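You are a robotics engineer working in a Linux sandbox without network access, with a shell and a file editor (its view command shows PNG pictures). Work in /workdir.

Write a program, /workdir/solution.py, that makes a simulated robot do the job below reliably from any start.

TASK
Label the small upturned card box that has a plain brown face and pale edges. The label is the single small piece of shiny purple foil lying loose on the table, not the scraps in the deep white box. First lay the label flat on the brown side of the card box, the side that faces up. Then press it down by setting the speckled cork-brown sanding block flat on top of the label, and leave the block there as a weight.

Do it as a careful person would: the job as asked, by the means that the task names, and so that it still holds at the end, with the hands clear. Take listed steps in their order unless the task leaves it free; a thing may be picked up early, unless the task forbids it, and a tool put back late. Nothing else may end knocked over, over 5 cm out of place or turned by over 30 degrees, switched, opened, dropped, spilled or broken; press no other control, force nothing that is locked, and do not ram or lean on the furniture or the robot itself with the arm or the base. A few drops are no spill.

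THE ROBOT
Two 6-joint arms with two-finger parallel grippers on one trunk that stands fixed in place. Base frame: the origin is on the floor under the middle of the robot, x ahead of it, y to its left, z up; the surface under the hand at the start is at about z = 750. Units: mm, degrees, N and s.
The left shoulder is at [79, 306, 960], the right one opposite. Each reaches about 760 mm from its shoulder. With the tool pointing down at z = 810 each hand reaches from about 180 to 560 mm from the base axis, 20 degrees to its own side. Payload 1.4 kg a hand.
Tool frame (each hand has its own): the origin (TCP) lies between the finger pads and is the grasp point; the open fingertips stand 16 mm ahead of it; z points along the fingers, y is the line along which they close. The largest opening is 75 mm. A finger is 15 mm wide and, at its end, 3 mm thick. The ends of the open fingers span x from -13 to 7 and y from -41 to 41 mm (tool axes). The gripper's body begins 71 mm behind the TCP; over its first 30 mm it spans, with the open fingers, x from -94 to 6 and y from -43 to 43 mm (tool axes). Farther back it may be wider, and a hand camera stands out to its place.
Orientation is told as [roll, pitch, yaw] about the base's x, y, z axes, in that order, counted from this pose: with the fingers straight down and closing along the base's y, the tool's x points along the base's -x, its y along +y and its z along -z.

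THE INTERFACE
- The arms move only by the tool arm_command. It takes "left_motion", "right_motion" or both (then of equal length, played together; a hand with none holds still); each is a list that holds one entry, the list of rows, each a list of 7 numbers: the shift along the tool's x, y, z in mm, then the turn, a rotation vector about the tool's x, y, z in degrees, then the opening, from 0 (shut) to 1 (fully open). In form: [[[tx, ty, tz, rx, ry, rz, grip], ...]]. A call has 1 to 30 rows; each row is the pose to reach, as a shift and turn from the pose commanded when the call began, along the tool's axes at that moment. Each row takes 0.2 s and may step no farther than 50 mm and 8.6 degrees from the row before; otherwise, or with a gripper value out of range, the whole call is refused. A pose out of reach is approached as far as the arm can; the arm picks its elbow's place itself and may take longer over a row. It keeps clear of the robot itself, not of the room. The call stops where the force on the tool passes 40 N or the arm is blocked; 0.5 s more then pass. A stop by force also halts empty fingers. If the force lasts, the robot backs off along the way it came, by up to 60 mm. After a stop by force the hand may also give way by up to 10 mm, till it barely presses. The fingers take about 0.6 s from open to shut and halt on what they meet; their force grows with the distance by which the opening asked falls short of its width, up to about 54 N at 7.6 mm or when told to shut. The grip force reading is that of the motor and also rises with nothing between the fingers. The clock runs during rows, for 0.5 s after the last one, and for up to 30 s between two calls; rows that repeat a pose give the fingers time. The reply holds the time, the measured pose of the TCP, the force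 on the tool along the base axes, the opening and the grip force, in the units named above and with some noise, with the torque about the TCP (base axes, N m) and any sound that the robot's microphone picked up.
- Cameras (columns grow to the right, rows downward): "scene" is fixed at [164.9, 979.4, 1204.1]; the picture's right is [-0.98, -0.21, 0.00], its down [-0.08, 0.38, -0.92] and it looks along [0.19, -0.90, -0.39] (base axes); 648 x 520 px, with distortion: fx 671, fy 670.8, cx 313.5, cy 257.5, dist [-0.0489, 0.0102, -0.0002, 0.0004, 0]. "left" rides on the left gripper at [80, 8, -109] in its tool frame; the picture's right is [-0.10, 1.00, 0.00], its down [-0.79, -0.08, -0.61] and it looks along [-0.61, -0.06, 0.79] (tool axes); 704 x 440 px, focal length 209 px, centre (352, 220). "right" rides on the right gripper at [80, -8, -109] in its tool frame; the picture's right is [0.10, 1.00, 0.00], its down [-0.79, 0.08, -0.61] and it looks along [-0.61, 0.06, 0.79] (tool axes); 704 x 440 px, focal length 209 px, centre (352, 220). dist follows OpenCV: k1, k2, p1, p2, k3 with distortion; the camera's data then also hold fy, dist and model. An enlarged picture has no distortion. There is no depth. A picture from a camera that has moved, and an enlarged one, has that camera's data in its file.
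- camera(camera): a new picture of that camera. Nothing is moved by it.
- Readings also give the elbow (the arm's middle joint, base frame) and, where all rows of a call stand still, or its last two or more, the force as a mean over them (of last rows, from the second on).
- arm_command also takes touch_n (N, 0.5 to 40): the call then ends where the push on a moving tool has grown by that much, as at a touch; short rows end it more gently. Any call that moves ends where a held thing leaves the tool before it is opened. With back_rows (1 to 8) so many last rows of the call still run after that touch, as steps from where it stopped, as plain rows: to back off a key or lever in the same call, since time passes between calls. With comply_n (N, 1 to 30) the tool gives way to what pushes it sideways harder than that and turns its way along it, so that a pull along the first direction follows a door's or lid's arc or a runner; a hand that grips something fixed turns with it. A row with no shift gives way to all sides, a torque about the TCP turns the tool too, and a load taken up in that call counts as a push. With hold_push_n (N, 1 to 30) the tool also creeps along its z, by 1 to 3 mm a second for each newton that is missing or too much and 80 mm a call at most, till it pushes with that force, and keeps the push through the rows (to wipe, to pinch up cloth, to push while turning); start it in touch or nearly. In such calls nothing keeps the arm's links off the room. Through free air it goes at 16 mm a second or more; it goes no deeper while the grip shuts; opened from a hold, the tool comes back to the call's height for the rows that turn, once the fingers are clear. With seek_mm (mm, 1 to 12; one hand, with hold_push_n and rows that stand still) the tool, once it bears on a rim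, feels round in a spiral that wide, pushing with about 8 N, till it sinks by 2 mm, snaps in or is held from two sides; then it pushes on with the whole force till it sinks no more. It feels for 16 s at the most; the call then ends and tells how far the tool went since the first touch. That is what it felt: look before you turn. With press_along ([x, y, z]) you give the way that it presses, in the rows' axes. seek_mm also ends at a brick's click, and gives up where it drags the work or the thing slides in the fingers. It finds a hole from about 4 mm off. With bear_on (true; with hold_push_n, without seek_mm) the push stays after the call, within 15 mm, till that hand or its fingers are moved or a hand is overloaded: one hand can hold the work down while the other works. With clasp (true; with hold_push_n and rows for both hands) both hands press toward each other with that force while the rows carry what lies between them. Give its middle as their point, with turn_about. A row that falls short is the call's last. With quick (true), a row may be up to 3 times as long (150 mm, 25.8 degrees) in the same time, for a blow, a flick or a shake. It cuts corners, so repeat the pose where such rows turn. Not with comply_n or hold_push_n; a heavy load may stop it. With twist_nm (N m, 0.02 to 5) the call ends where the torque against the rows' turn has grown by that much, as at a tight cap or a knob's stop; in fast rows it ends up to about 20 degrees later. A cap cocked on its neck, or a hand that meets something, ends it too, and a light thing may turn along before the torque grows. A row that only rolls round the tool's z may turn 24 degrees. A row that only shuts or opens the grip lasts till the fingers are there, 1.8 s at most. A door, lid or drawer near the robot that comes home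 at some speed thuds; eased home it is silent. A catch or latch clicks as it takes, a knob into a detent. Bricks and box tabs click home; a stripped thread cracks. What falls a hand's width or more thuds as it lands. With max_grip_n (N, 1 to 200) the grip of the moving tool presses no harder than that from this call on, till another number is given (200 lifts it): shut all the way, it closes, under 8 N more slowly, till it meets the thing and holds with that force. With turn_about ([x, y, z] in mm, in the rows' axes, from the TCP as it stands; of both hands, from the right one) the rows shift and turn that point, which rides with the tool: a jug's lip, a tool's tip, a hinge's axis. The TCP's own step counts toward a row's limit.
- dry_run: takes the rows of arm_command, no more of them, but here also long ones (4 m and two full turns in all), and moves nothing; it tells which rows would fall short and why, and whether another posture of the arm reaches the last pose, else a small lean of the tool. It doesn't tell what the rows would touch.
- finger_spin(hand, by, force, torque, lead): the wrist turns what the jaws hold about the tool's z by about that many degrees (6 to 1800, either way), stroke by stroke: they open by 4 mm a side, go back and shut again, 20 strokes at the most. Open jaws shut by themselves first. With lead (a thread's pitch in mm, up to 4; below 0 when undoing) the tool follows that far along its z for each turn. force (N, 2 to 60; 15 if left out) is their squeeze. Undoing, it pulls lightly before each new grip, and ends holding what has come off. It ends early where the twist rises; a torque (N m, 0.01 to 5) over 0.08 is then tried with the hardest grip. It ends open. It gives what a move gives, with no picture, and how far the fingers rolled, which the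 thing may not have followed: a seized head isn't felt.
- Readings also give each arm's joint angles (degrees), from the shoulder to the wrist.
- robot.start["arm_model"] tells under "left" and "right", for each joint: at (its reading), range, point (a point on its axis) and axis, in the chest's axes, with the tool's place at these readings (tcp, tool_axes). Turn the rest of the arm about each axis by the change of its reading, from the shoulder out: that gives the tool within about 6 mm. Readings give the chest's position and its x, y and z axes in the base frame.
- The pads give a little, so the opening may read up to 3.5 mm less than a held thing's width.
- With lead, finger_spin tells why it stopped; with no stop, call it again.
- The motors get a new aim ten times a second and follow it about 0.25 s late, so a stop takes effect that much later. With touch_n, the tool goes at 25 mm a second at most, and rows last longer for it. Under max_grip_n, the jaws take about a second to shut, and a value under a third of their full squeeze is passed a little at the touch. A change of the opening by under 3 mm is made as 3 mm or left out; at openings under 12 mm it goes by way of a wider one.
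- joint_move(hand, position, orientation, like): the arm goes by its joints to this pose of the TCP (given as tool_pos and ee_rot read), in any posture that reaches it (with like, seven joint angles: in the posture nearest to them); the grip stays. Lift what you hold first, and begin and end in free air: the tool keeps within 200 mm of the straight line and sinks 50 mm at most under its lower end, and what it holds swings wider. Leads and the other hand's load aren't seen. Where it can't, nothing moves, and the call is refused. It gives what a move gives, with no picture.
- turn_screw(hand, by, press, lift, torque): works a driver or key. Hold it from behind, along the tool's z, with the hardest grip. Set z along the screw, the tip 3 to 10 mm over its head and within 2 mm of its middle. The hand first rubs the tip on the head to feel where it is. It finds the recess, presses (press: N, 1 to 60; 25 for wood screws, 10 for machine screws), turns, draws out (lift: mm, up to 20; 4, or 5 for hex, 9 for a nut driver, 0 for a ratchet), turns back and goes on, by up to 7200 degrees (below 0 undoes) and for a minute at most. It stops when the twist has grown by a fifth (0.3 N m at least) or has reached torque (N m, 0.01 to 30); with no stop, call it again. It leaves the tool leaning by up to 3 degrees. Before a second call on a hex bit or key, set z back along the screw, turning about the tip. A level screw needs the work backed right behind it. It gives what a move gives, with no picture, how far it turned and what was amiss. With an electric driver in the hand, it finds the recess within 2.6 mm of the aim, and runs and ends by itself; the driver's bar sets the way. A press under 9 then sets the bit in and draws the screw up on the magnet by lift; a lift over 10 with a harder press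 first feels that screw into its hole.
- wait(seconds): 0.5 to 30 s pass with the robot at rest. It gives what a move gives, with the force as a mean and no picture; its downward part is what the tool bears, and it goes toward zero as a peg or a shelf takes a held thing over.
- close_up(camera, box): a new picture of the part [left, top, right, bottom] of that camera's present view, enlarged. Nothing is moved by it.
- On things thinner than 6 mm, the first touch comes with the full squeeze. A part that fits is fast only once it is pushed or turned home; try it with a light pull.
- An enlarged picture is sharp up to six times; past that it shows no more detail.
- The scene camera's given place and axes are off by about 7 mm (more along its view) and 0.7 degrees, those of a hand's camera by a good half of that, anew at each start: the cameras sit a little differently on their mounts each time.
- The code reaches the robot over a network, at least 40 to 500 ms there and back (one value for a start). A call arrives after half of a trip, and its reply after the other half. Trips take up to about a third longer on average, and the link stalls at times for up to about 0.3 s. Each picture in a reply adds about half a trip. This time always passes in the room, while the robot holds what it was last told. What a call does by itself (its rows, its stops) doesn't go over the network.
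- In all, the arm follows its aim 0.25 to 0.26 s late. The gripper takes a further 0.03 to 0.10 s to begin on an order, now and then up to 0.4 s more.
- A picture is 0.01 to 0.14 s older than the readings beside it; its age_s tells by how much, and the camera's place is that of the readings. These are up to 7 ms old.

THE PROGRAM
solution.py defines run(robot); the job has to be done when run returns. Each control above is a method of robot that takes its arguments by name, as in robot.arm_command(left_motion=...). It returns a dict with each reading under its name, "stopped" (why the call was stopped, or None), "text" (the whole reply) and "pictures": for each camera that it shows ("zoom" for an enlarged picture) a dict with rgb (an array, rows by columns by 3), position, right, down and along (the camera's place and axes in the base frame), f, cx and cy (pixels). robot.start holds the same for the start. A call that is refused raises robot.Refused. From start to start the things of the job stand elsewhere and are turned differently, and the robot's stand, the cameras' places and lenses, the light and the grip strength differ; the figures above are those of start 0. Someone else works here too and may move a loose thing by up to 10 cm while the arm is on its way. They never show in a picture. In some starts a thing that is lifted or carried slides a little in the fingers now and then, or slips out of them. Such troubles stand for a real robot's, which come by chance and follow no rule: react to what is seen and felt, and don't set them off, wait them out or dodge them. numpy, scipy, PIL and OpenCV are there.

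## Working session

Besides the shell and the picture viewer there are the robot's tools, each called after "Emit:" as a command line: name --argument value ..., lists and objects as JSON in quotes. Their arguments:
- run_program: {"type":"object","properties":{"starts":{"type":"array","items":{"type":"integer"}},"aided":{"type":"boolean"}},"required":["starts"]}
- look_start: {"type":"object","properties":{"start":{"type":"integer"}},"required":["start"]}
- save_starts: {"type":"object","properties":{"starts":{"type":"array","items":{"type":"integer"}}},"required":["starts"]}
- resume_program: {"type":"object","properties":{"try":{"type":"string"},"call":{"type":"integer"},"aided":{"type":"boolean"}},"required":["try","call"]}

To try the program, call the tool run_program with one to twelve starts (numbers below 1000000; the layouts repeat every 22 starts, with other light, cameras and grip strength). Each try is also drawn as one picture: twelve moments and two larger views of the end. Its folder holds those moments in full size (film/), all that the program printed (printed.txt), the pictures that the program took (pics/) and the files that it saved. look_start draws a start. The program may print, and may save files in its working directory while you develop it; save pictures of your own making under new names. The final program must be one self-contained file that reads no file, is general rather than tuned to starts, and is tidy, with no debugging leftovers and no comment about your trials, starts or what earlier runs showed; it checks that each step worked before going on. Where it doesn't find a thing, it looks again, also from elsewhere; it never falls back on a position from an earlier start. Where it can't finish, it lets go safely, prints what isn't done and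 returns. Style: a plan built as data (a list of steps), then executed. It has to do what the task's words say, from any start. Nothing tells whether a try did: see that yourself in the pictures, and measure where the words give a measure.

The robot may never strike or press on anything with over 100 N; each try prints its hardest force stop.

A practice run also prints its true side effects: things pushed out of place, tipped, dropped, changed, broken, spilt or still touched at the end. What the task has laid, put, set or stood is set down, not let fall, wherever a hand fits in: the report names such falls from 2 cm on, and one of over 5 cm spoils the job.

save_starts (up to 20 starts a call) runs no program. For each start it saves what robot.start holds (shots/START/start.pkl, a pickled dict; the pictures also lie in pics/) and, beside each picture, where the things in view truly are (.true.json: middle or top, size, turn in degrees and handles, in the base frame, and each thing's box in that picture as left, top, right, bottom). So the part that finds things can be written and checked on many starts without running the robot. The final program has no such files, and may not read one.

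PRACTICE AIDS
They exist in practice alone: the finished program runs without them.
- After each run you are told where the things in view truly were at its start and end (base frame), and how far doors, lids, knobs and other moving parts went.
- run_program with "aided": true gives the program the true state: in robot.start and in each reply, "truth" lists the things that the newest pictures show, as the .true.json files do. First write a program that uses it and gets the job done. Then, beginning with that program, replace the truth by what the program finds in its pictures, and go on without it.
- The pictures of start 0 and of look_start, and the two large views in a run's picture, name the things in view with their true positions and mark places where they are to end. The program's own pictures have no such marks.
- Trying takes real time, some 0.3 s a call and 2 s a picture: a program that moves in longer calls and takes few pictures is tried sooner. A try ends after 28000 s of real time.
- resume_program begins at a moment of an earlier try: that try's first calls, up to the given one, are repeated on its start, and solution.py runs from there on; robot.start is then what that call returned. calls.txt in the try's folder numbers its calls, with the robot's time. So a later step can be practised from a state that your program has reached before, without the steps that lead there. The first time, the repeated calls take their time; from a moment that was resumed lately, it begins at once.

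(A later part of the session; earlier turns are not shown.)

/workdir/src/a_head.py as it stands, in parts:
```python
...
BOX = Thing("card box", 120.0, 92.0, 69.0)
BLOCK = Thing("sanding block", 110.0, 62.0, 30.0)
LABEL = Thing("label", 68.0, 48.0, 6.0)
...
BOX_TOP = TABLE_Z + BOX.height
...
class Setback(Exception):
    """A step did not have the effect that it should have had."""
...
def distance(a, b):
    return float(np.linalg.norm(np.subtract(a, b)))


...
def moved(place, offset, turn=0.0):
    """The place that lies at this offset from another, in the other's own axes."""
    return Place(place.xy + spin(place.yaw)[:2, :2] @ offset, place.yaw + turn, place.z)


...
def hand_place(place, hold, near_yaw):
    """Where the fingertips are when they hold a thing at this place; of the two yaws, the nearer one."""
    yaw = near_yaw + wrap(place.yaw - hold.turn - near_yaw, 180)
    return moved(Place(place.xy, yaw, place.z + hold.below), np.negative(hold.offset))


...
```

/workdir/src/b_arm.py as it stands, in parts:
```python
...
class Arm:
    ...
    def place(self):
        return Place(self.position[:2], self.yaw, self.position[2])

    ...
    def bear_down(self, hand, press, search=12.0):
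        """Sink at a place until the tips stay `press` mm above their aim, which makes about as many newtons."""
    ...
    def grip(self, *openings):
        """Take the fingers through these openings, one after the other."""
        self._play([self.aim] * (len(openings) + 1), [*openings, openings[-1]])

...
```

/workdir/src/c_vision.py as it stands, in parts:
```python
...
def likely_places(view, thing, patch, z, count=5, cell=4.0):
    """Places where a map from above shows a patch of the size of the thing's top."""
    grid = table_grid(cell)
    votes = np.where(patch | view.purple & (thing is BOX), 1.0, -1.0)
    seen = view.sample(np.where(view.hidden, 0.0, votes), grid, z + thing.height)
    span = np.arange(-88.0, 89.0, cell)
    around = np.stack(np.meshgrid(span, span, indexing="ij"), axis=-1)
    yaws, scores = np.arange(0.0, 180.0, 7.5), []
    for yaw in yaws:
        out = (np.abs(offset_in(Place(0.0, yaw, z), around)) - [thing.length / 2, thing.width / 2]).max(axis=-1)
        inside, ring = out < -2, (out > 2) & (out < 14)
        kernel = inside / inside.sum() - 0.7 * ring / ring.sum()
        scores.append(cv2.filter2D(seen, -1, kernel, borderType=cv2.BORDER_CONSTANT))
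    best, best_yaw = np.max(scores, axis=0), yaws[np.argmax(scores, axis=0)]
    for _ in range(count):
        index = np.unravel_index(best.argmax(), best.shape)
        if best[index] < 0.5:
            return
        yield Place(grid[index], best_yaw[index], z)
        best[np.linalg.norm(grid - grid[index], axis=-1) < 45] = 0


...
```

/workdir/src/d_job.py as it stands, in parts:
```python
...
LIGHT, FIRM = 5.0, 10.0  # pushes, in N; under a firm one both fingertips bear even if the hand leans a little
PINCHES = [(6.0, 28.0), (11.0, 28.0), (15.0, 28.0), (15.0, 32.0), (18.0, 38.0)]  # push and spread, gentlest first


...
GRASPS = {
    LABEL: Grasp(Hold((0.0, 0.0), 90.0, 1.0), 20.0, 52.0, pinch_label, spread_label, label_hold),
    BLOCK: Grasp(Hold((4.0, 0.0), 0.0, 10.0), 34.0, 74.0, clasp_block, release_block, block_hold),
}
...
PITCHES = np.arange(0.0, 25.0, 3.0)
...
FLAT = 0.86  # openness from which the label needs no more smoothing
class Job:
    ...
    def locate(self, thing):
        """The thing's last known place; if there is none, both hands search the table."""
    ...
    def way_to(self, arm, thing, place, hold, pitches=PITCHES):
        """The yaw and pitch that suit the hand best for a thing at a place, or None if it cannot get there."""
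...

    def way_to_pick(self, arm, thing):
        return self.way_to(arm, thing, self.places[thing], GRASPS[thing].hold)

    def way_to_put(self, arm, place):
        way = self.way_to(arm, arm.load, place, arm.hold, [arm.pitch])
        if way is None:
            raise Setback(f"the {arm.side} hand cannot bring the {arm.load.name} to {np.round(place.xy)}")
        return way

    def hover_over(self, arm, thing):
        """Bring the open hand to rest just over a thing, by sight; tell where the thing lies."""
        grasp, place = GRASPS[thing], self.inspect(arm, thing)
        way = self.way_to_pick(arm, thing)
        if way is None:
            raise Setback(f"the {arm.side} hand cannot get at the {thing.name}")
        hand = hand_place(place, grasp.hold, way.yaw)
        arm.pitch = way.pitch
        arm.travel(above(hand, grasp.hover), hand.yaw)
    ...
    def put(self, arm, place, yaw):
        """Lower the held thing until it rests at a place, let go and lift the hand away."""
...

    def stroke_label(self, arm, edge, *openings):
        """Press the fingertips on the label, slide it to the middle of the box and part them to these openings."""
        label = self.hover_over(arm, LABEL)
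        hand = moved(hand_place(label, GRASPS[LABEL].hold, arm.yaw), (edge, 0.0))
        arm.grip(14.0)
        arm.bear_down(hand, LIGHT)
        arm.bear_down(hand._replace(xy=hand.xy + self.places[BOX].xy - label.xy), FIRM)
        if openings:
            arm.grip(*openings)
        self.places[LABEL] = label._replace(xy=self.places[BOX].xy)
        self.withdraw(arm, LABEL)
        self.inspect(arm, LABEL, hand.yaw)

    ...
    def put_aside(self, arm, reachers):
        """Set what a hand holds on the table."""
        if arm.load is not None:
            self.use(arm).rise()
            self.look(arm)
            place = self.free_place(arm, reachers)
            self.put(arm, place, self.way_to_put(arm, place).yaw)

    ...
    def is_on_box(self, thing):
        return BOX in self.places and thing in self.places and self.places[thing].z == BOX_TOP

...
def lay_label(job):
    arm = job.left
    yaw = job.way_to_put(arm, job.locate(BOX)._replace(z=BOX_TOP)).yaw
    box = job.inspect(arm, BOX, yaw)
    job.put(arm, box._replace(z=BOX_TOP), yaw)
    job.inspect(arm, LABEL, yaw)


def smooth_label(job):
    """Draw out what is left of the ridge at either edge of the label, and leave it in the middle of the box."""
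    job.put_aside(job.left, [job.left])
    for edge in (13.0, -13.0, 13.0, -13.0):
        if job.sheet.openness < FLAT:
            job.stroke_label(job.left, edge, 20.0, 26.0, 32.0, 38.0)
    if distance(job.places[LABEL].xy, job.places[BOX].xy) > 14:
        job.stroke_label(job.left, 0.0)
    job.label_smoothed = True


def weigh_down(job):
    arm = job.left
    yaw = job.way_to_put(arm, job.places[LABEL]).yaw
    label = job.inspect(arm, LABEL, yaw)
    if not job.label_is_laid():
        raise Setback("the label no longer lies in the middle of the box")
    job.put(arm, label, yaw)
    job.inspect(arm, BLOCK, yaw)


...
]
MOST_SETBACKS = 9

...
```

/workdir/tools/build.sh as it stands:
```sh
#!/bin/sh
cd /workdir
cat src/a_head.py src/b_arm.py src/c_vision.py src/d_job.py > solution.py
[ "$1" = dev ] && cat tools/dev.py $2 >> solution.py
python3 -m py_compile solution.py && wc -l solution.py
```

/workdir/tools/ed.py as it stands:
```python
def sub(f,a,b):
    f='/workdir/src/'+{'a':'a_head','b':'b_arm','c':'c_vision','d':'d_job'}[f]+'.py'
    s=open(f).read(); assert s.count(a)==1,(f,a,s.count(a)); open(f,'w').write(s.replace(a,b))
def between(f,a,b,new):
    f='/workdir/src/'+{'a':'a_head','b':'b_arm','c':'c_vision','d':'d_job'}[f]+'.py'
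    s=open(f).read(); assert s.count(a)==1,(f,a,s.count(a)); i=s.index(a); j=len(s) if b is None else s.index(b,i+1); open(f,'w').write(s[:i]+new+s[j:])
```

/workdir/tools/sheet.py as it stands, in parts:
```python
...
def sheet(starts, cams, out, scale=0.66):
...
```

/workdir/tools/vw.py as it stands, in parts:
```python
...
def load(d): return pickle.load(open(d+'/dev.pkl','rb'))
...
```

Emit:
run_program --starts '[30,56,48,35]' --aided true

```text
start 30: the program ran to its end; ended at 56 s after 34 calls; force stops 0; side effects: none; picture: runs/036_start30/film.png
truly, at the start (base frame, mm): offcut of foil middle [425.0, 205.0, 754.0], its own corners [[383.0, 211.0, 761.0], [406.0, 169.0, 754.0], [467.0, 200.0, 756.0], [442.0, 241.0, 760.0]], 100% lying open; upturned card box middle [437.0, 332.0, 784.0], turned -3.0 degrees; sanding block middle [432.0, 104.0, 765.0], turned 85.0 degrees; free end of the tape middle [383.0, -178.0, 828.0], slid to 0.0 (shut 0.0, open 45.0); wooden box middle [419.0, 630.0, 846.0], turned 159.0 degrees; swivel lid middle [598.0, 343.0, 780.0], turned to 128.7 degrees (shut 0.0, open 135.0); swivel lid middle [423.0, 646.0, 851.0], turned to -0.0 degrees (shut 0.0, open 135.0); tape roll middle [467.0, -176.0, 808.0], turned to 0.0 degrees (shut 0.0, open 360.0); red tape dispenser middle [455.0, -176.0, 798.0], turned -89.0 degrees; swivel lid middle [356.0, 662.0, 810.0], turned to -0.0 degrees (shut 0.0, open 135.0); wooden pot middle [598.0, 278.0, 761.0], turned -80.0 degrees; wooden box middle [600.0, 255.0, 763.0], turned -86.0 degrees; wooden pot middle [540.0, 188.0, 758.0], turned -50.0 degrees; wooden box middle [357.0, 678.0, 809.0], turned 169.0 degrees; wooden box middle [460.0, 677.0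, 823.0], turned -70.0 degrees; swivel lid middle [547.0, 656.0, 866.0], turned to -0.0 degrees (shut 0.0, open 135.0)
truly, at the end (base frame, mm): offcut of foil middle [434.0, 325.0, 823.0], its own corners [[408.0, 304.0, 821.0], [456.0, 300.0, 824.0], [457.0, 347.0, 830.0], [413.0, 351.0, 829.0]], 75% lying open; upturned card box middle [437.0, 332.0, 784.0], turned -3.0 degrees; sanding block middle [432.0, 104.0, 765.0], turned 85.0 degrees; swivel lid middle [598.0, 343.0, 780.0], turned to 128.7 degrees (shut 0.0, open 135.0); wooden pot middle [598.0, 278.0, 761.0], turned -80.0 degrees; wooden box middle [600.0, 255.0, 763.0], turned -86.0 degrees; wooden pot middle [540.0, 188.0, 758.0], turned -50.0 degrees; free end of the tape middle [383.0, -178.0, 828.0], slid to 0.0 (shut 0.0, open 45.0); red gift box lid middle [436.0, -366.0, 783.0], turned -93.0 degrees; small patterned box middle [432.0, -247.0, 758.0], turned -92.0 degrees; wooden box middle [419.0, 630.0, 846.0], turned 159.0 degrees; tape roll middle [467.0, -176.0, 808.0], turned to 0.0 degrees (shut 0.0, open 360.0); red tape dispenser middle [455.0, -176.0, 798.0], turned -89.0 degrees; wrapped parcel middle [785.0, 327.0, 834.0], turned -89.0 degrees; swivel lid middle [547.0, 656.0, 866.0], turned to -0.0 degrees (shut 0.0, open 135.0); wrapped parcel middle [783.0, 326.0, 801.0], turned -90.0 degrees
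truly, parts that move: free end of the tape slides from 0 (shut) to 45 (open) mm: 0 at the start, 0 to 0 on the way, 0 at the end; swivel lid turns from 0 (shut) to 135 (open) degrees: 128.7 at the start, 128.7 to 128.7 on the way, 128.7 at the end; swivel lid turns from 0 (shut) to 135 (open) degrees: -0 at the start, -0 to -0 on the way, -0 at the end; tape roll turns from 0 (shut) to 360 (open) degrees: 0 at the start, 0 to 0 on the way, 0 at the end; swivel lid turns from 0 (shut) to 135 (open) degrees: -0 at the start, -0 to -0 on the way, -0 at the end; swivel lid turns from 0 (shut) to 135 (open) degrees: -0 at the start, -0 to -0 on the way, -0 at the end; swivel lid turns from 0 (shut) to 135 (open) degrees: 128.7 at the start, 128.7 to 128.7 on the way, 128.7 at the end
Done: the label lies on the box, under the sanding block.

start 56: the program ran to its end; ended at 57 s after 34 calls; force stops 0; side effects: none; picture: runs/036_start56/film.png
truly, at the start (base frame, mm): offcut of foil middle [275.0, 55.0, 754.0], its own corners [[233.0, 61.0, 761.0], [256.0, 19.0, 754.0], [317.0, 50.0, 756.0], [292.0, 91.0, 760.0]], 100% lying open; upturned card box middle [264.0, 207.0, 784.0], turned 153.0 degrees; sanding block middle [400.0, -86.0, 765.0], turned 89.0 degrees; wooden pot middle [390.0, 38.0, 758.0], turned -50.0 degrees; swivel lid middle [447.0, 193.0, 780.0], turned to 128.7 degrees (shut 0.0, open 135.0); wooden pot middle [448.0, 128.0, 761.0], turned -80.0 degrees; wooden box middle [269.0, 480.0, 846.0], turned 159.0 degrees; wooden box middle [450.0, 105.0, 763.0], turned -86.0 degrees; swivel lid middle [273.0, 496.0, 851.0], turned to -0.0 degrees (shut 0.0, open 135.0); wooden pot lid middle [507.0, -138.0, 782.0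], turned -108.0 degrees; swivel lid middle [397.0, 506.0, 866.0], turned to -0.0 degrees (shut 0.0, open 135.0); wooden pot middle [499.0, -134.0, 762.0], turned 8.0 degrees; wooden pot middle [505.0, -159.0, 779.0], turned -115.0 degrees; free end of the tape middle [233.0, -328.0, 828.0], slid to 0.0 (shut 0.0, open 45.0); wooden box middle [397.0, 506.0, 849.0], turned -157.0 degrees; tape roll middle [317.0, -326.0, 808.0], turned to 0.0 degrees (shut 0.0, open 360.0)
truly, at the end (base frame, mm): offcut of foil middle [260.0, 196.0, 823.0], its own corners [[234.0, 186.0, 834.0], [267.0, 165.0, 829.0], [294.0, 209.0, 829.0], [251.0, 230.0, 832.0]], 83% lying open; upturned card box middle [264.0, 207.0, 784.0], turned 153.0 degrees; sanding block middle [400.0, -86.0, 765.0], turned 89.0 degrees; free end of the tape middle [233.0, -328.0, 828.0], slid to 0.0 (shut 0.0, open 45.0); tape roll middle [317.0, -326.0, 808.0], turned to 0.0 degrees (shut 0.0, open 360.0); swivel lid middle [447.0, 193.0, 780.0], turned to 128.7 degrees (shut 0.0, open 135.0); ball of spoilt foil middle [449.0, -406.0, 910.0], turned 98.0 degrees; red tape dispenser middle [305.0, -326.0, 798.0], turned -89.0 degrees; wooden pot middle [448.0, 128.0, 761.0], turned -80.0 degrees; wooden box middle [450.0, 105.0, 763.0], turned -86.0 degrees; wooden pot middle [390.0, 38.0, 758.0], turned -50.0 degrees; small patterned box middle [282.0, -397.0, 758.0], turned -92.0 degrees; offcut of foil middle [461.0, -466.0, 933.0], its own corners [[422.0, -427.0, 920.0], [449.0, -521.0, 932.0], [502.0, -505.0, 946.0], [476.0, -413.0, 927.0]], 100% lying open; ball of spoilt foil middle [498.0, -393.0, 910.0], turned 51.0 degrees; red gift box lid middle [286.0, -516.0, 783.0], turned -93.0 degrees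; wooden box middle [269.0, 480.0, 846.0], turned 159.0 degrees
truly, parts that move: swivel lid turns from 0 (shut) to 135 (open) degrees: 128.7 at the start, 128.7 to 128.7 on the way, 128.7 at the end; swivel lid turns from 0 (shut) to 135 (open) degrees: -0 at the start, -0 to -0 on the way, -0 at the end; swivel lid turns from 0 (shut) to 135 (open) degrees: -0 at the start, -0 to -0 on the way, -0 at the end; free end of the tape slides from 0 (shut) to 45 (open) mm: 0 at the start, 0 to 0 on the way, 0 at the end; tape roll turns from 0 (shut) to 360 (open) degrees: 0 at the start, 0 to 0 on the way, 0 at the end; swivel lid turns from 0 (shut) to 135 (open) degrees: 0 at the start, 0 to 0 on the way, 0 at the end; swivel lid turns from 0 (shut) to 135 (open) degrees: 0 at the start, 0 to 0 on the way, 0 at the end; swivel lid turns from 0 (shut) to 135 (open) degrees: 128.7 at the start, 128.7 to 128.7 on the way, 128.7 at the end
Done: the label lies on the box, under the sanding block.

start 48: the program ran to its end; ended at 71 s after 35 calls; force stops 0; side effects: none; picture: runs/036_start48/film.png
truly, at the start (base frame, mm): offcut of foil middle [325.0, 5.0, 754.0], its own corners [[283.0, 11.0, 761.0], [306.0, -31.0, 754.0], [367.0, 0.0, 756.0], [342.0, 41.0, 760.0]], 100% lying open; upturned card box middle [363.0, 238.0, 784.0], turned 142.0 degrees; sanding block middle [276.0, -87.0, 765.0], turned -80.0 degrees; wooden pot middle [440.0, -12.0, 758.0], turned -50.0 degrees; swivel lid middle [497.0, 143.0, 780.0], turned to 128.7 degrees (shut 0.0, open 135.0); free end of the tape middle [283.0, -378.0, 828.0], slid to 0.0 (shut 0.0, open 45.0); wooden pot middle [498.0, 78.0, 761.0], turned -80.0 degrees; wooden box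 middle [319.0, 430.0, 846.0], turned 159.0 degrees; wooden box middle [500.0, 55.0, 763.0], turned -86.0 degrees; wooden pot lid middle [557.0, -188.0, 782.0], turned -108.0 degrees; tape roll middle [367.0, -376.0, 808.0], turned to 0.0 degrees (shut 0.0, open 360.0); swivel lid middle [323.0, 446.0, 851.0], turned to -0.0 degrees (shut 0.0, open 135.0); red tape dispenser middle [355.0, -376.0, 798.0], turned -89.0 degrees; wooden pot middle [586.0, -200.0, 783.0], turned 123.0 degrees; wooden pot middle [552.0, -277.0, 780.0], turned -95.0 degrees; swivel lid middle [447.0, 456.0, 866.0], turned to -0.0 degrees (shut 0.0, open 135.0)
truly, at the end (base frame, mm): offcut of foil middle [368.0, 231.0, 823.0], its own corners [[332.0, 229.0, 822.0], [366.0, 198.0, 833.0], [404.0, 239.0, 821.0], [366.0, 265.0, 830.0]], 85% lying open; upturned card box middle [363.0, 238.0, 784.0], turned 142.0 degrees; sanding block middle [276.0, -87.0, 765.0], turned -80.0 degrees; free end of the tape middle [283.0, -378.0, 828.0], slid to 0.0 (shut 0.0, open 45.0); swivel lid middle [497.0, 143.0, 780.0], turned to 128.7 degrees (shut 0.0, open 135.0); tape roll middle [367.0, -376.0, 808.0], turned to 0.0 degrees (shut 0.0, open 360.0); wooden pot middle [498.0, 78.0, 761.0], turned -80.0 degrees; red tape dispenser middle [355.0, -376.0, 798.0], turned -89.0 degrees; swivel lid middle [447.0, 456.0, 866.0], turned to -0.0 degrees (shut 0.0, open 135.0); wooden box middle [447.0, 456.0, 849.0], turned -157.0 degrees; wooden box middle [500.0, 55.0, 763.0], turned -86.0 degrees; swivel lid middle [444.0, 453.0, 785.0], turned to 0.0 degrees (shut 0.0, open 135.0); small patterned box middle [332.0, -447.0, 758.0], turned -92.0 degrees; swivel lid middle [538.0, 432.0, 833.0],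 turned to 0.0 degrees (shut 0.0, open 135.0); wooden box middle [538.0, 432.0, 816.0], turned 178.0 degrees; wooden pot middle [440.0, -12.0, 758.0], turned -50.0 degrees
truly, parts that move: swivel lid turns from 0 (shut) to 135 (open) degrees: 128.7 at the start, 128.7 to 128.7 on the way, 128.7 at the end; free end of the tape slides from 0 (shut) to 45 (open) mm: 0 at the start, 0 to 0 on the way, 0 at the end; tape roll turns from 0 (shut) to 360 (open) degrees: 0 at the start, 0 to 0 on the way, 0 at the end; swivel lid turns from 0 (shut) to 135 (open) degrees: -0 at the start, -0 to -0 on the way, -0 at the end; swivel lid turns from 0 (shut) to 135 (open) degrees: -0 at the start, -0 to -0 on the way, -0 at the end; swivel lid turns from 0 (shut) to 135 (open) degrees: 128.7 at the start, 128.7 to 128.7 on the way, 128.7 at the end; swivel lid turns from 0 (shut) to 135 (open) degrees: 0 at the start, 0 to 0 on the way, 0 at the end; swivel lid turns from 0 (shut) to 135 (open) degrees: 0 at the start, 0 to 0 on the way, 0 at the end
Done: the label lies on the box, under the sanding block.

start 35: the program ran to its end; ended at 113 s after 62 calls; force stops 0; side effects: none; picture: runs/036_start35/film.png
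truly, at the start (base frame, mm): offcut of foil middle [275.0, 55.0, 754.0], its own corners [[233.0, 61.0, 761.0], [256.0, 19.0, 754.0], [317.0, 50.0, 756.0], [292.0, 91.0, 760.0]], 100% lying open; upturned card box middle [259.0, 253.0, 784.0], turned -83.0 degrees; sanding block middle [325.0, -83.0, 765.0], turned 34.0 degrees; wooden pot middle [390.0, 38.0, 758.0], turned -50.0 degrees; wooden box middle [269.0, 480.0, 846.0], turned 159.0 degrees; swivel lid middle [273.0, 496.0, 851.0], turned to -0.0 degrees (shut 0.0, open 135.0); swivel lid middle [447.0, 193.0, 780.0], turned to 128.7 degrees (shut 0.0, open 135.0); swivel lid middle [397.0, 506.0, 866.0], turned to -0.0 degrees (shut 0.0, open 135.0); wooden box middle [397.0, 506.0, 849.0], turned -157.0 degrees; wooden box middle [450.0, 105.0, 763.0], turned -86.0 degrees; wooden box middle [310.0, 527.0, 823.0], turned -70.0 degrees; wooden pot middle [448.0, 128.0, 761.0], turned -80.0 degrees; wooden pot lid middle [507.0, -138.0, 782.0], turned -108.0 degrees; swivel lid middle [206.0, 512.0, 810.0], turned to -0.0 degrees (shut 0.0, open 135.0); wooden pot middle [505.0, -159.0, 779.0], turned -115.0 degrees; free end of the tape middle [233.0, -328.0, 828.0], slid to 0.0 (shut 0.0, open 45.0)
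truly, at the end (base frame, mm): offcut of foil middle [257.0, 257.0, 824.0], its own corners [[230.0, 274.0, 832.0], [237.0, 238.0, 820.0], [286.0, 231.0, 822.0], [285.0, 277.0, 835.0]], 88% lying open; upturned card box middle [259.0, 253.0, 784.0], turned -83.0 degrees; sanding block middle [325.0, -83.0, 765.0], turned 34.0 degrees; free end of the tape middle [233.0, -328.0, 828.0], slid to 0.0 (shut 0.0, open 45.0); tape roll middle [317.0, -326.0, 808.0], turned to 0.0 degrees (shut 0.0, open 360.0); ball of spoilt foil middle [449.0, -406.0, 910.0], turned 98.0 degrees; red tape dispenser middle [305.0, -326.0, 798.0], turned -89.0 degrees; swivel lid middle [447.0, 193.0, 780.0], turned to 128.7 degrees (shut 0.0, open 135.0); small patterned box middle [282.0, -397.0, 758.0], turned -92.0 degrees; wooden pot middle [448.0, 128.0, 761.0], turned -80.0 degrees; wooden box middle [450.0, 105.0, 763.0], turned -86.0 degrees; wooden pot middle [390.0, 38.0, 758.0], turned -50.0 degrees; red gift box lid middle [286.0, -516.0, 783.0], turned -93.0 degrees; ball of spoilt foil middle [466.0, -543.0, 910.0], turned 67.0 degrees; wooden pot middle [500.0, -316.0, 779.0], turned -75.0 degrees; offcut of foil middle [503.0, -535.0, 932.0], its own corners [[453.0, -519.0, 933.0], [469.0, -571.0, 938.0], [553.0, -549.0, 938.0], [537.0, -498.0, 932.0]], 100% lying open
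truly, parts that move: swivel lid turns from 0 (shut) to 135 (open) degrees: -0 at the start, -0 to -0 on the way, -0 at the end; swivel lid turns from 0 (shut) to 135 (open) degrees: 128.7 at the start, 128.7 to 128.7 on the way, 128.7 at the end; swivel lid turns from 0 (shut) to 135 (open) degrees: -0 at the start, -0 to -0 on the way, -0 at the end; swivel lid turns from 0 (shut) to 135 (open) degrees: -0 at the start, -0 to -0 on the way, -0 at the end; free end of the tape slides from 0 (shut) to 45 (open) mm: 0 at the start, 0 to 0 on the way, 0 at the end; tape roll turns from 0 (shut) to 360 (open) degrees: 0 at the start, 0 to 0 on the way, 0 at the end; swivel lid turns from 0 (shut) to 135 (open) degrees: 128.7 at the start, 128.7 to 128.7 on the way, 128.7 at the end
pick up the label: the left arm was stopped: stopped in row 4 (left hand): the held thing left the tool; the commanded pose is now the measured one
recover: the label is not in the hand
pick up the label: the fingertips slid over the label
Done: the label lies on the box, under the sanding block.
```

```bash
cd /workdir && for d in runs/036*; do echo $d; grep -E "grip (15|0|12|36).0|####" $d/dev.txt | grep -vE "lay|END" | sed -E 's/sand\[.*//' | cut -c10-170; done
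```

```text
runs/036_start30
 l grip 15.0 w 14.3 F 7.5 [ 420.4  199.2  750.9] foil[425, 206, 755] L56/55 W47/46 y28 z[0, 6, 7, 13] o0.88 
 l grip 0.0 w 1.6 F -0.1 [ 413.8  202.4  753.7] foil[418, 210, 754] L41/41 W48/44 y28 z[0, 3, 13, 8] o0.65 
 #### pick foil[416, 212, 866] L42/41 W48/44 y29 z[0, 4, 13, 7] o0.69 
 l grip 12.0 w 12.1 F 6.7 [ 438.9  331.8  819.1] foil[436, 331, 822] L45/46 W48/44 y87 z[0, 3, 12, 7] o0.73 
 l grip 36.0 w 36.3 F 9.2 [ 439.1  334.7  819. ] foil[436, 325, 823] L47/46 W48/44 y86 z[0, 3, 12, 12] o0.72 
 ####   withdrawn foil[434, 325, 823] L47/47 W48/44 y86 z[0, 3, 9, 8] o0.75
runs/036_start35
 l grip 15.0 w 13.4 F 7.4 [ 272.7   51.2  750.9] foil[278, 57, 753] L63/60 W49/46 y28 z[0, 0, 7, 8] o1.00 
 l grip 0.0 w 0.8 F 0.3 [ 272.4   51.5  758.1] foil[280, 57, 758] L27/50 W43/47 y5 z[8, 0, 9, 20] o0.75 
 ####!!!!! pick up the label Setback('the left arm was stopped: stopped in row 4 (left hand): the held thing left the tool; the commanded pose is now the measure
 l grip 15.0 w 13.8 F 5.3 [ 283.1   51.2  750.6] foil[288, 60, 755] L46/55 W45/48 y58 z[1, 0, 5, 15] o0.92 
 l grip 0.0 w 0.0 F 0.4 [ 279.1   53.7  753.9] foil[286, 61, 754] L45/55 W45/48 y58 z[2, 0, 4, 14] o0.93 
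 ####!!!!! pick up the label Setback('the fingertips slid over the label') foil[282, 59, 755] L48/57 W45/46 y61 z[0, 2, 1, 12] o0.93
 l grip 15.0 w 13.8 F 10.9 [ 277.8   52.3  750.4] foil[282, 63, 754] L47/57 W45/47 y65 z[1, 0, 2, 13] o0.88 
 l grip 0.0 w 1.1 F 0.5 [ 275.4   54.7  754.6] foil[285, 63, 756] L42/40 W43/44 y36 z[2, 0, 4, 23] o0.74 
 #### pick foil[282, 62, 869] L43/41 W42/46 y40 z[2, 0, 4, 18] o0.71 
 l grip 12.0 w 11.8 F 0.9 [ 250.1  256.3  823.7] foil[256, 255, 825] L45/42 W42/45 y-11 z[0, 0, 1, 15] o0.73 
 l grip 36.0 w 35.8 F 2.3 [ 248.6  259.   820.2] foil[257, 257, 823] L57/50 W37/47 y-2 z[13, 0, 3, 14] o0.90 
 ####   withdrawn foil[257, 257, 824] L55/49 W37/46 y-2 z[12, 0, 2, 15] o0.88
runs/036_start48
 l grip 15.0 w 12.9 F 4.6 [315.6  -2.7 751. ] foil[325, 3, 755] L60/45 W47/45 y29 z[0, 4, 8, 8] o0.85 
 l grip 0.0 w 1.5 F -1.1 [315.7  -4.2 756.6] foil[325, 5, 756] L48/36 W47/45 y11 z[0, 10, 14, 6] o0.71 
 #### pick foil[325, 6, 868] L47/41 W47/44 y12 z[0, 7, 18, 7] o0.72 
 l grip 12.0 w 12.2 F 6.7 [ 369.8  229.7  820.1] foil[370, 234, 824] L47/48 W45/47 y37 z[0, 12, 7, 8] o0.77 
 l grip 36.0 w 35.7 F 12.4 [ 373.6  233.5  820. ] foil[369, 231, 823] L51/57 W46/45 y39 z[1, 11, 0, 8] o0.81 
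 ####   withdrawn foil[368, 231, 823] L50/56 W46/46 y47 z[1, 12, 0, 9] o0.85
runs/036_start56
 l grip 15.0 w 13.0 F 7.0 [ 270.    55.8  750.6] foil[277, 57, 754] L53/58 W46/48 y27 z[0, 9, 9, 14] o0.90 
 l grip 0.0 w 1.3 F -0.6 [ 269.9   55.1  755.9] foil[279, 58, 756] L38/48 W37/47 y19 z[5, 0, 1, 7] o0.72 
 #### pick foil[279, 57, 867] L44/51 W37/47 y18 z[9, 2, 0, 9] o0.78 
 l grip 12.0 w 11.8 F 7.3 [ 259.5  199.   820.3] foil[265, 204, 823] L48/49 W39/46 y62 z[3, 0, 4, 3] o0.82 
 l grip 36.0 w 36.0 F 1.9 [ 258.8  199.2  821.4] foil[260, 196, 822] L51/55 W39/47 y63 z[6, 3, 0, 3] o0.85 
 ####   withdrawn foil[260, 196, 823] L47/52 W39/48 y63 z[5, 0, 0, 3] o0.83
```

```bash
cd /workdir && PYTHONPATH=tools python3 - <<'E'
from ed import *
sub('c','''    best, best_yaw = np.max(scores, axis=0), yaws[np.argmax(scores, axis=0)]
''','''    best, best_yaw = np.max(scores, axis=0), yaws[np.argmax(scores, axis=0)]
    camera = view.camera()[0]
    best[np.linalg.norm(grid - camera[:2], axis=-1) > 3 * (camera[2] - z - thing.height)] = 0  # seen too aslant
''')
sub('d','''    def way_to_pick(self, arm, thing):
        return self.way_to(arm, thing, self.places[thing], GRASPS[thing].hold)

    def way_to_put(self, arm, place):
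        way = self.way_to(arm, arm.load, place, arm.hold, [arm.pitch])
        if way is None:
            raise Setback(f"the {arm.side} hand cannot bring the {arm.load.name} to {np.round(place.xy)}")
        return way
''','''    def way_to_pick(self, arm, thing):
        """The block stays level only if the hand keeps its pitch, so that has to do for the way to the label too."""
        hold = GRASPS[thing].hold
        onward = thing is BLOCK and arm is self.left and self.is_on_box(LABEL) \\
            and self.way_to(arm, thing, self.places[LABEL], hold)
        return self.way_to(arm, thing, self.places[thing], hold, PITCHES[PITCHES >= (onward.pitch if onward else 0)])

    def yaw_to_put(self, arm, place):
        """How to turn the hand for a place. If it cannot get there with its present hold, it gives that hold up."""
        thing = arm.load
        way = self.way_to(arm, thing, place, arm.hold, [arm.pitch, *(PITCHES if thing is LABEL else ())])
        if way is None:
            self.put_aside(arm, [arm])
            raise Setback(f"the {arm.side} hand cannot bring the {thing.name} to {np.round(place.xy)}")
        arm.pitch = way.pitch
        return way.yaw
''')
sub('d','self.put(arm, place, self.way_to_put(arm, place).yaw)','self.put(arm, place, self.yaw_to_put(arm, place))')
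sub('d','yaw = job.way_to_put(arm, job.locate(BOX)._replace(z=BOX_TOP)).yaw','yaw = job.yaw_to_put(arm, job.locate(BOX)._replace(z=BOX_TOP))')
sub('d','yaw = job.way_to_put(arm, job.places[LABEL]).yaw','yaw = job.yaw_to_put(arm, job.places[LABEL])')
sub('d','''    def stroke_label(self, arm, edge, *openings):
        """Press the fingertips on the label, slide it to the middle of the box and part them to these openings."""
        label = self.hover_over(arm, LABEL)
        hand = moved(hand_place(label, GRASPS[LABEL].hold, arm.yaw), (edge, 0.0))
        arm.grip(14.0)
        arm.bear_down(hand, LIGHT)
        arm.bear_down(hand._replace(xy=hand.xy + self.places[BOX].xy - label.xy), FIRM)
        if openings:
            arm.grip(*openings)
''','''    def stroke_label(self, arm, edge):
        """Press the fingertips on the label and slide it to the middle of the box; at an edge (1, -1), part them."""
        label = self.hover_over(arm, LABEL)
        hand = moved(hand_place(label, GRASPS[LABEL].hold, arm.yaw), (edge * (self.sheet.width / 2 - 11), 0.0))
        spread = np.clip(self.sheet.length - 28, 14.0, 34.0)
        arm.grip(spread)
        arm.bear_down(hand, LIGHT)
        arm.bear_down(hand._replace(xy=hand.xy + self.places[BOX].xy - label.xy), FIRM)
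        if edge:
            arm.grip(*np.linspace(spread + 6, spread + 24, 4))
''')
sub('d','''    for edge in (13.0, -13.0, 13.0, -13.0):
        if job.sheet.openness < FLAT:
            job.stroke_label(job.left, edge, 20.0, 26.0, 32.0, 38.0)
    if distance(job.places[LABEL].xy, job.places[BOX].xy) > 14:
        job.stroke_label(job.left, 0.0)
''','''    for edge in (1, -1) * 3:
        if job.sheet.openness < FLAT:
            job.stroke_label(job.left, edge)
    if distance(job.places[LABEL].xy, job.places[BOX].xy) > 14:
        job.stroke_label(job.left, 0)
''')
sub('d','''PINCHES = [(6.0, 28.0), (11.0, 28.0), (15.0, 28.0), (15.0, 32.0), (18.0, 38.0)]  # push and spread, gentlest first
''','''PINCHES = [(5.0, 28.0), (7.0, 27.0), (11.0, 28.0), (14.0, 31.0), (14.0, 36.0)]  # push and spread, gentlest first
''')
sub('d','MOST_SETBACKS = 9','MOST_SETBACKS = 12')
E
sh tools/build.sh dev; cat tools/replay.py | head -60
```

```text
1255 solution.py
import sys,pickle,copy,time
exec(''.join(open(f'/workdir/src/{n}.py').read() for n in('a_head','b_arm','c_vision','d_job')))
np.set_printoptions(precision=1,suppress=True,linewidth=200,sign=' ')
TH={t.name:t for t in(BOX,BLOCK,LABEL)}
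class Fake:
    def __init__(s,start): s.start=start
def views(d,ns=None):
    D=pickle.load(open(d+'/dev.pkl','rb')); A={h:Arm(Fake(D['start']),h) for h in('left','right')}
    for v in D['views']:
        if ns and v['n'] not in ns: continue
        a=A[v['side']]; a.joints=v['joints']; a.width=v['width']; a.pitch=v['pitch']; a.white=v['white']
        a.load=TH.get(v['load']); a.hold=v['hold'] and Hold(*v['hold']); a.calibration.__dict__.update(copy.deepcopy(v['cal'])); a.calibration.sightings={}
        view=View(a,v['pic']); view.rec=v; view.places={TH[k]:Place(*p) for k,p in v['places'].items()}
        view.truth={TH[k]:t for k,t in v['truth'].items()}
        yield view
def tplace(th,t):
    if th is LABEL:
        c=np.array(t['own_corners']); return Place(np.array(t['centre'][:2]),bearing((c[2]-c[1]+c[3]-c[0])[:2]),t['centre'][2]-4)
    return Place(np.array(t['centre'][:2]),t['yaw']+(90 if th is BOX else 0),t['foot_top_z'][0])
```

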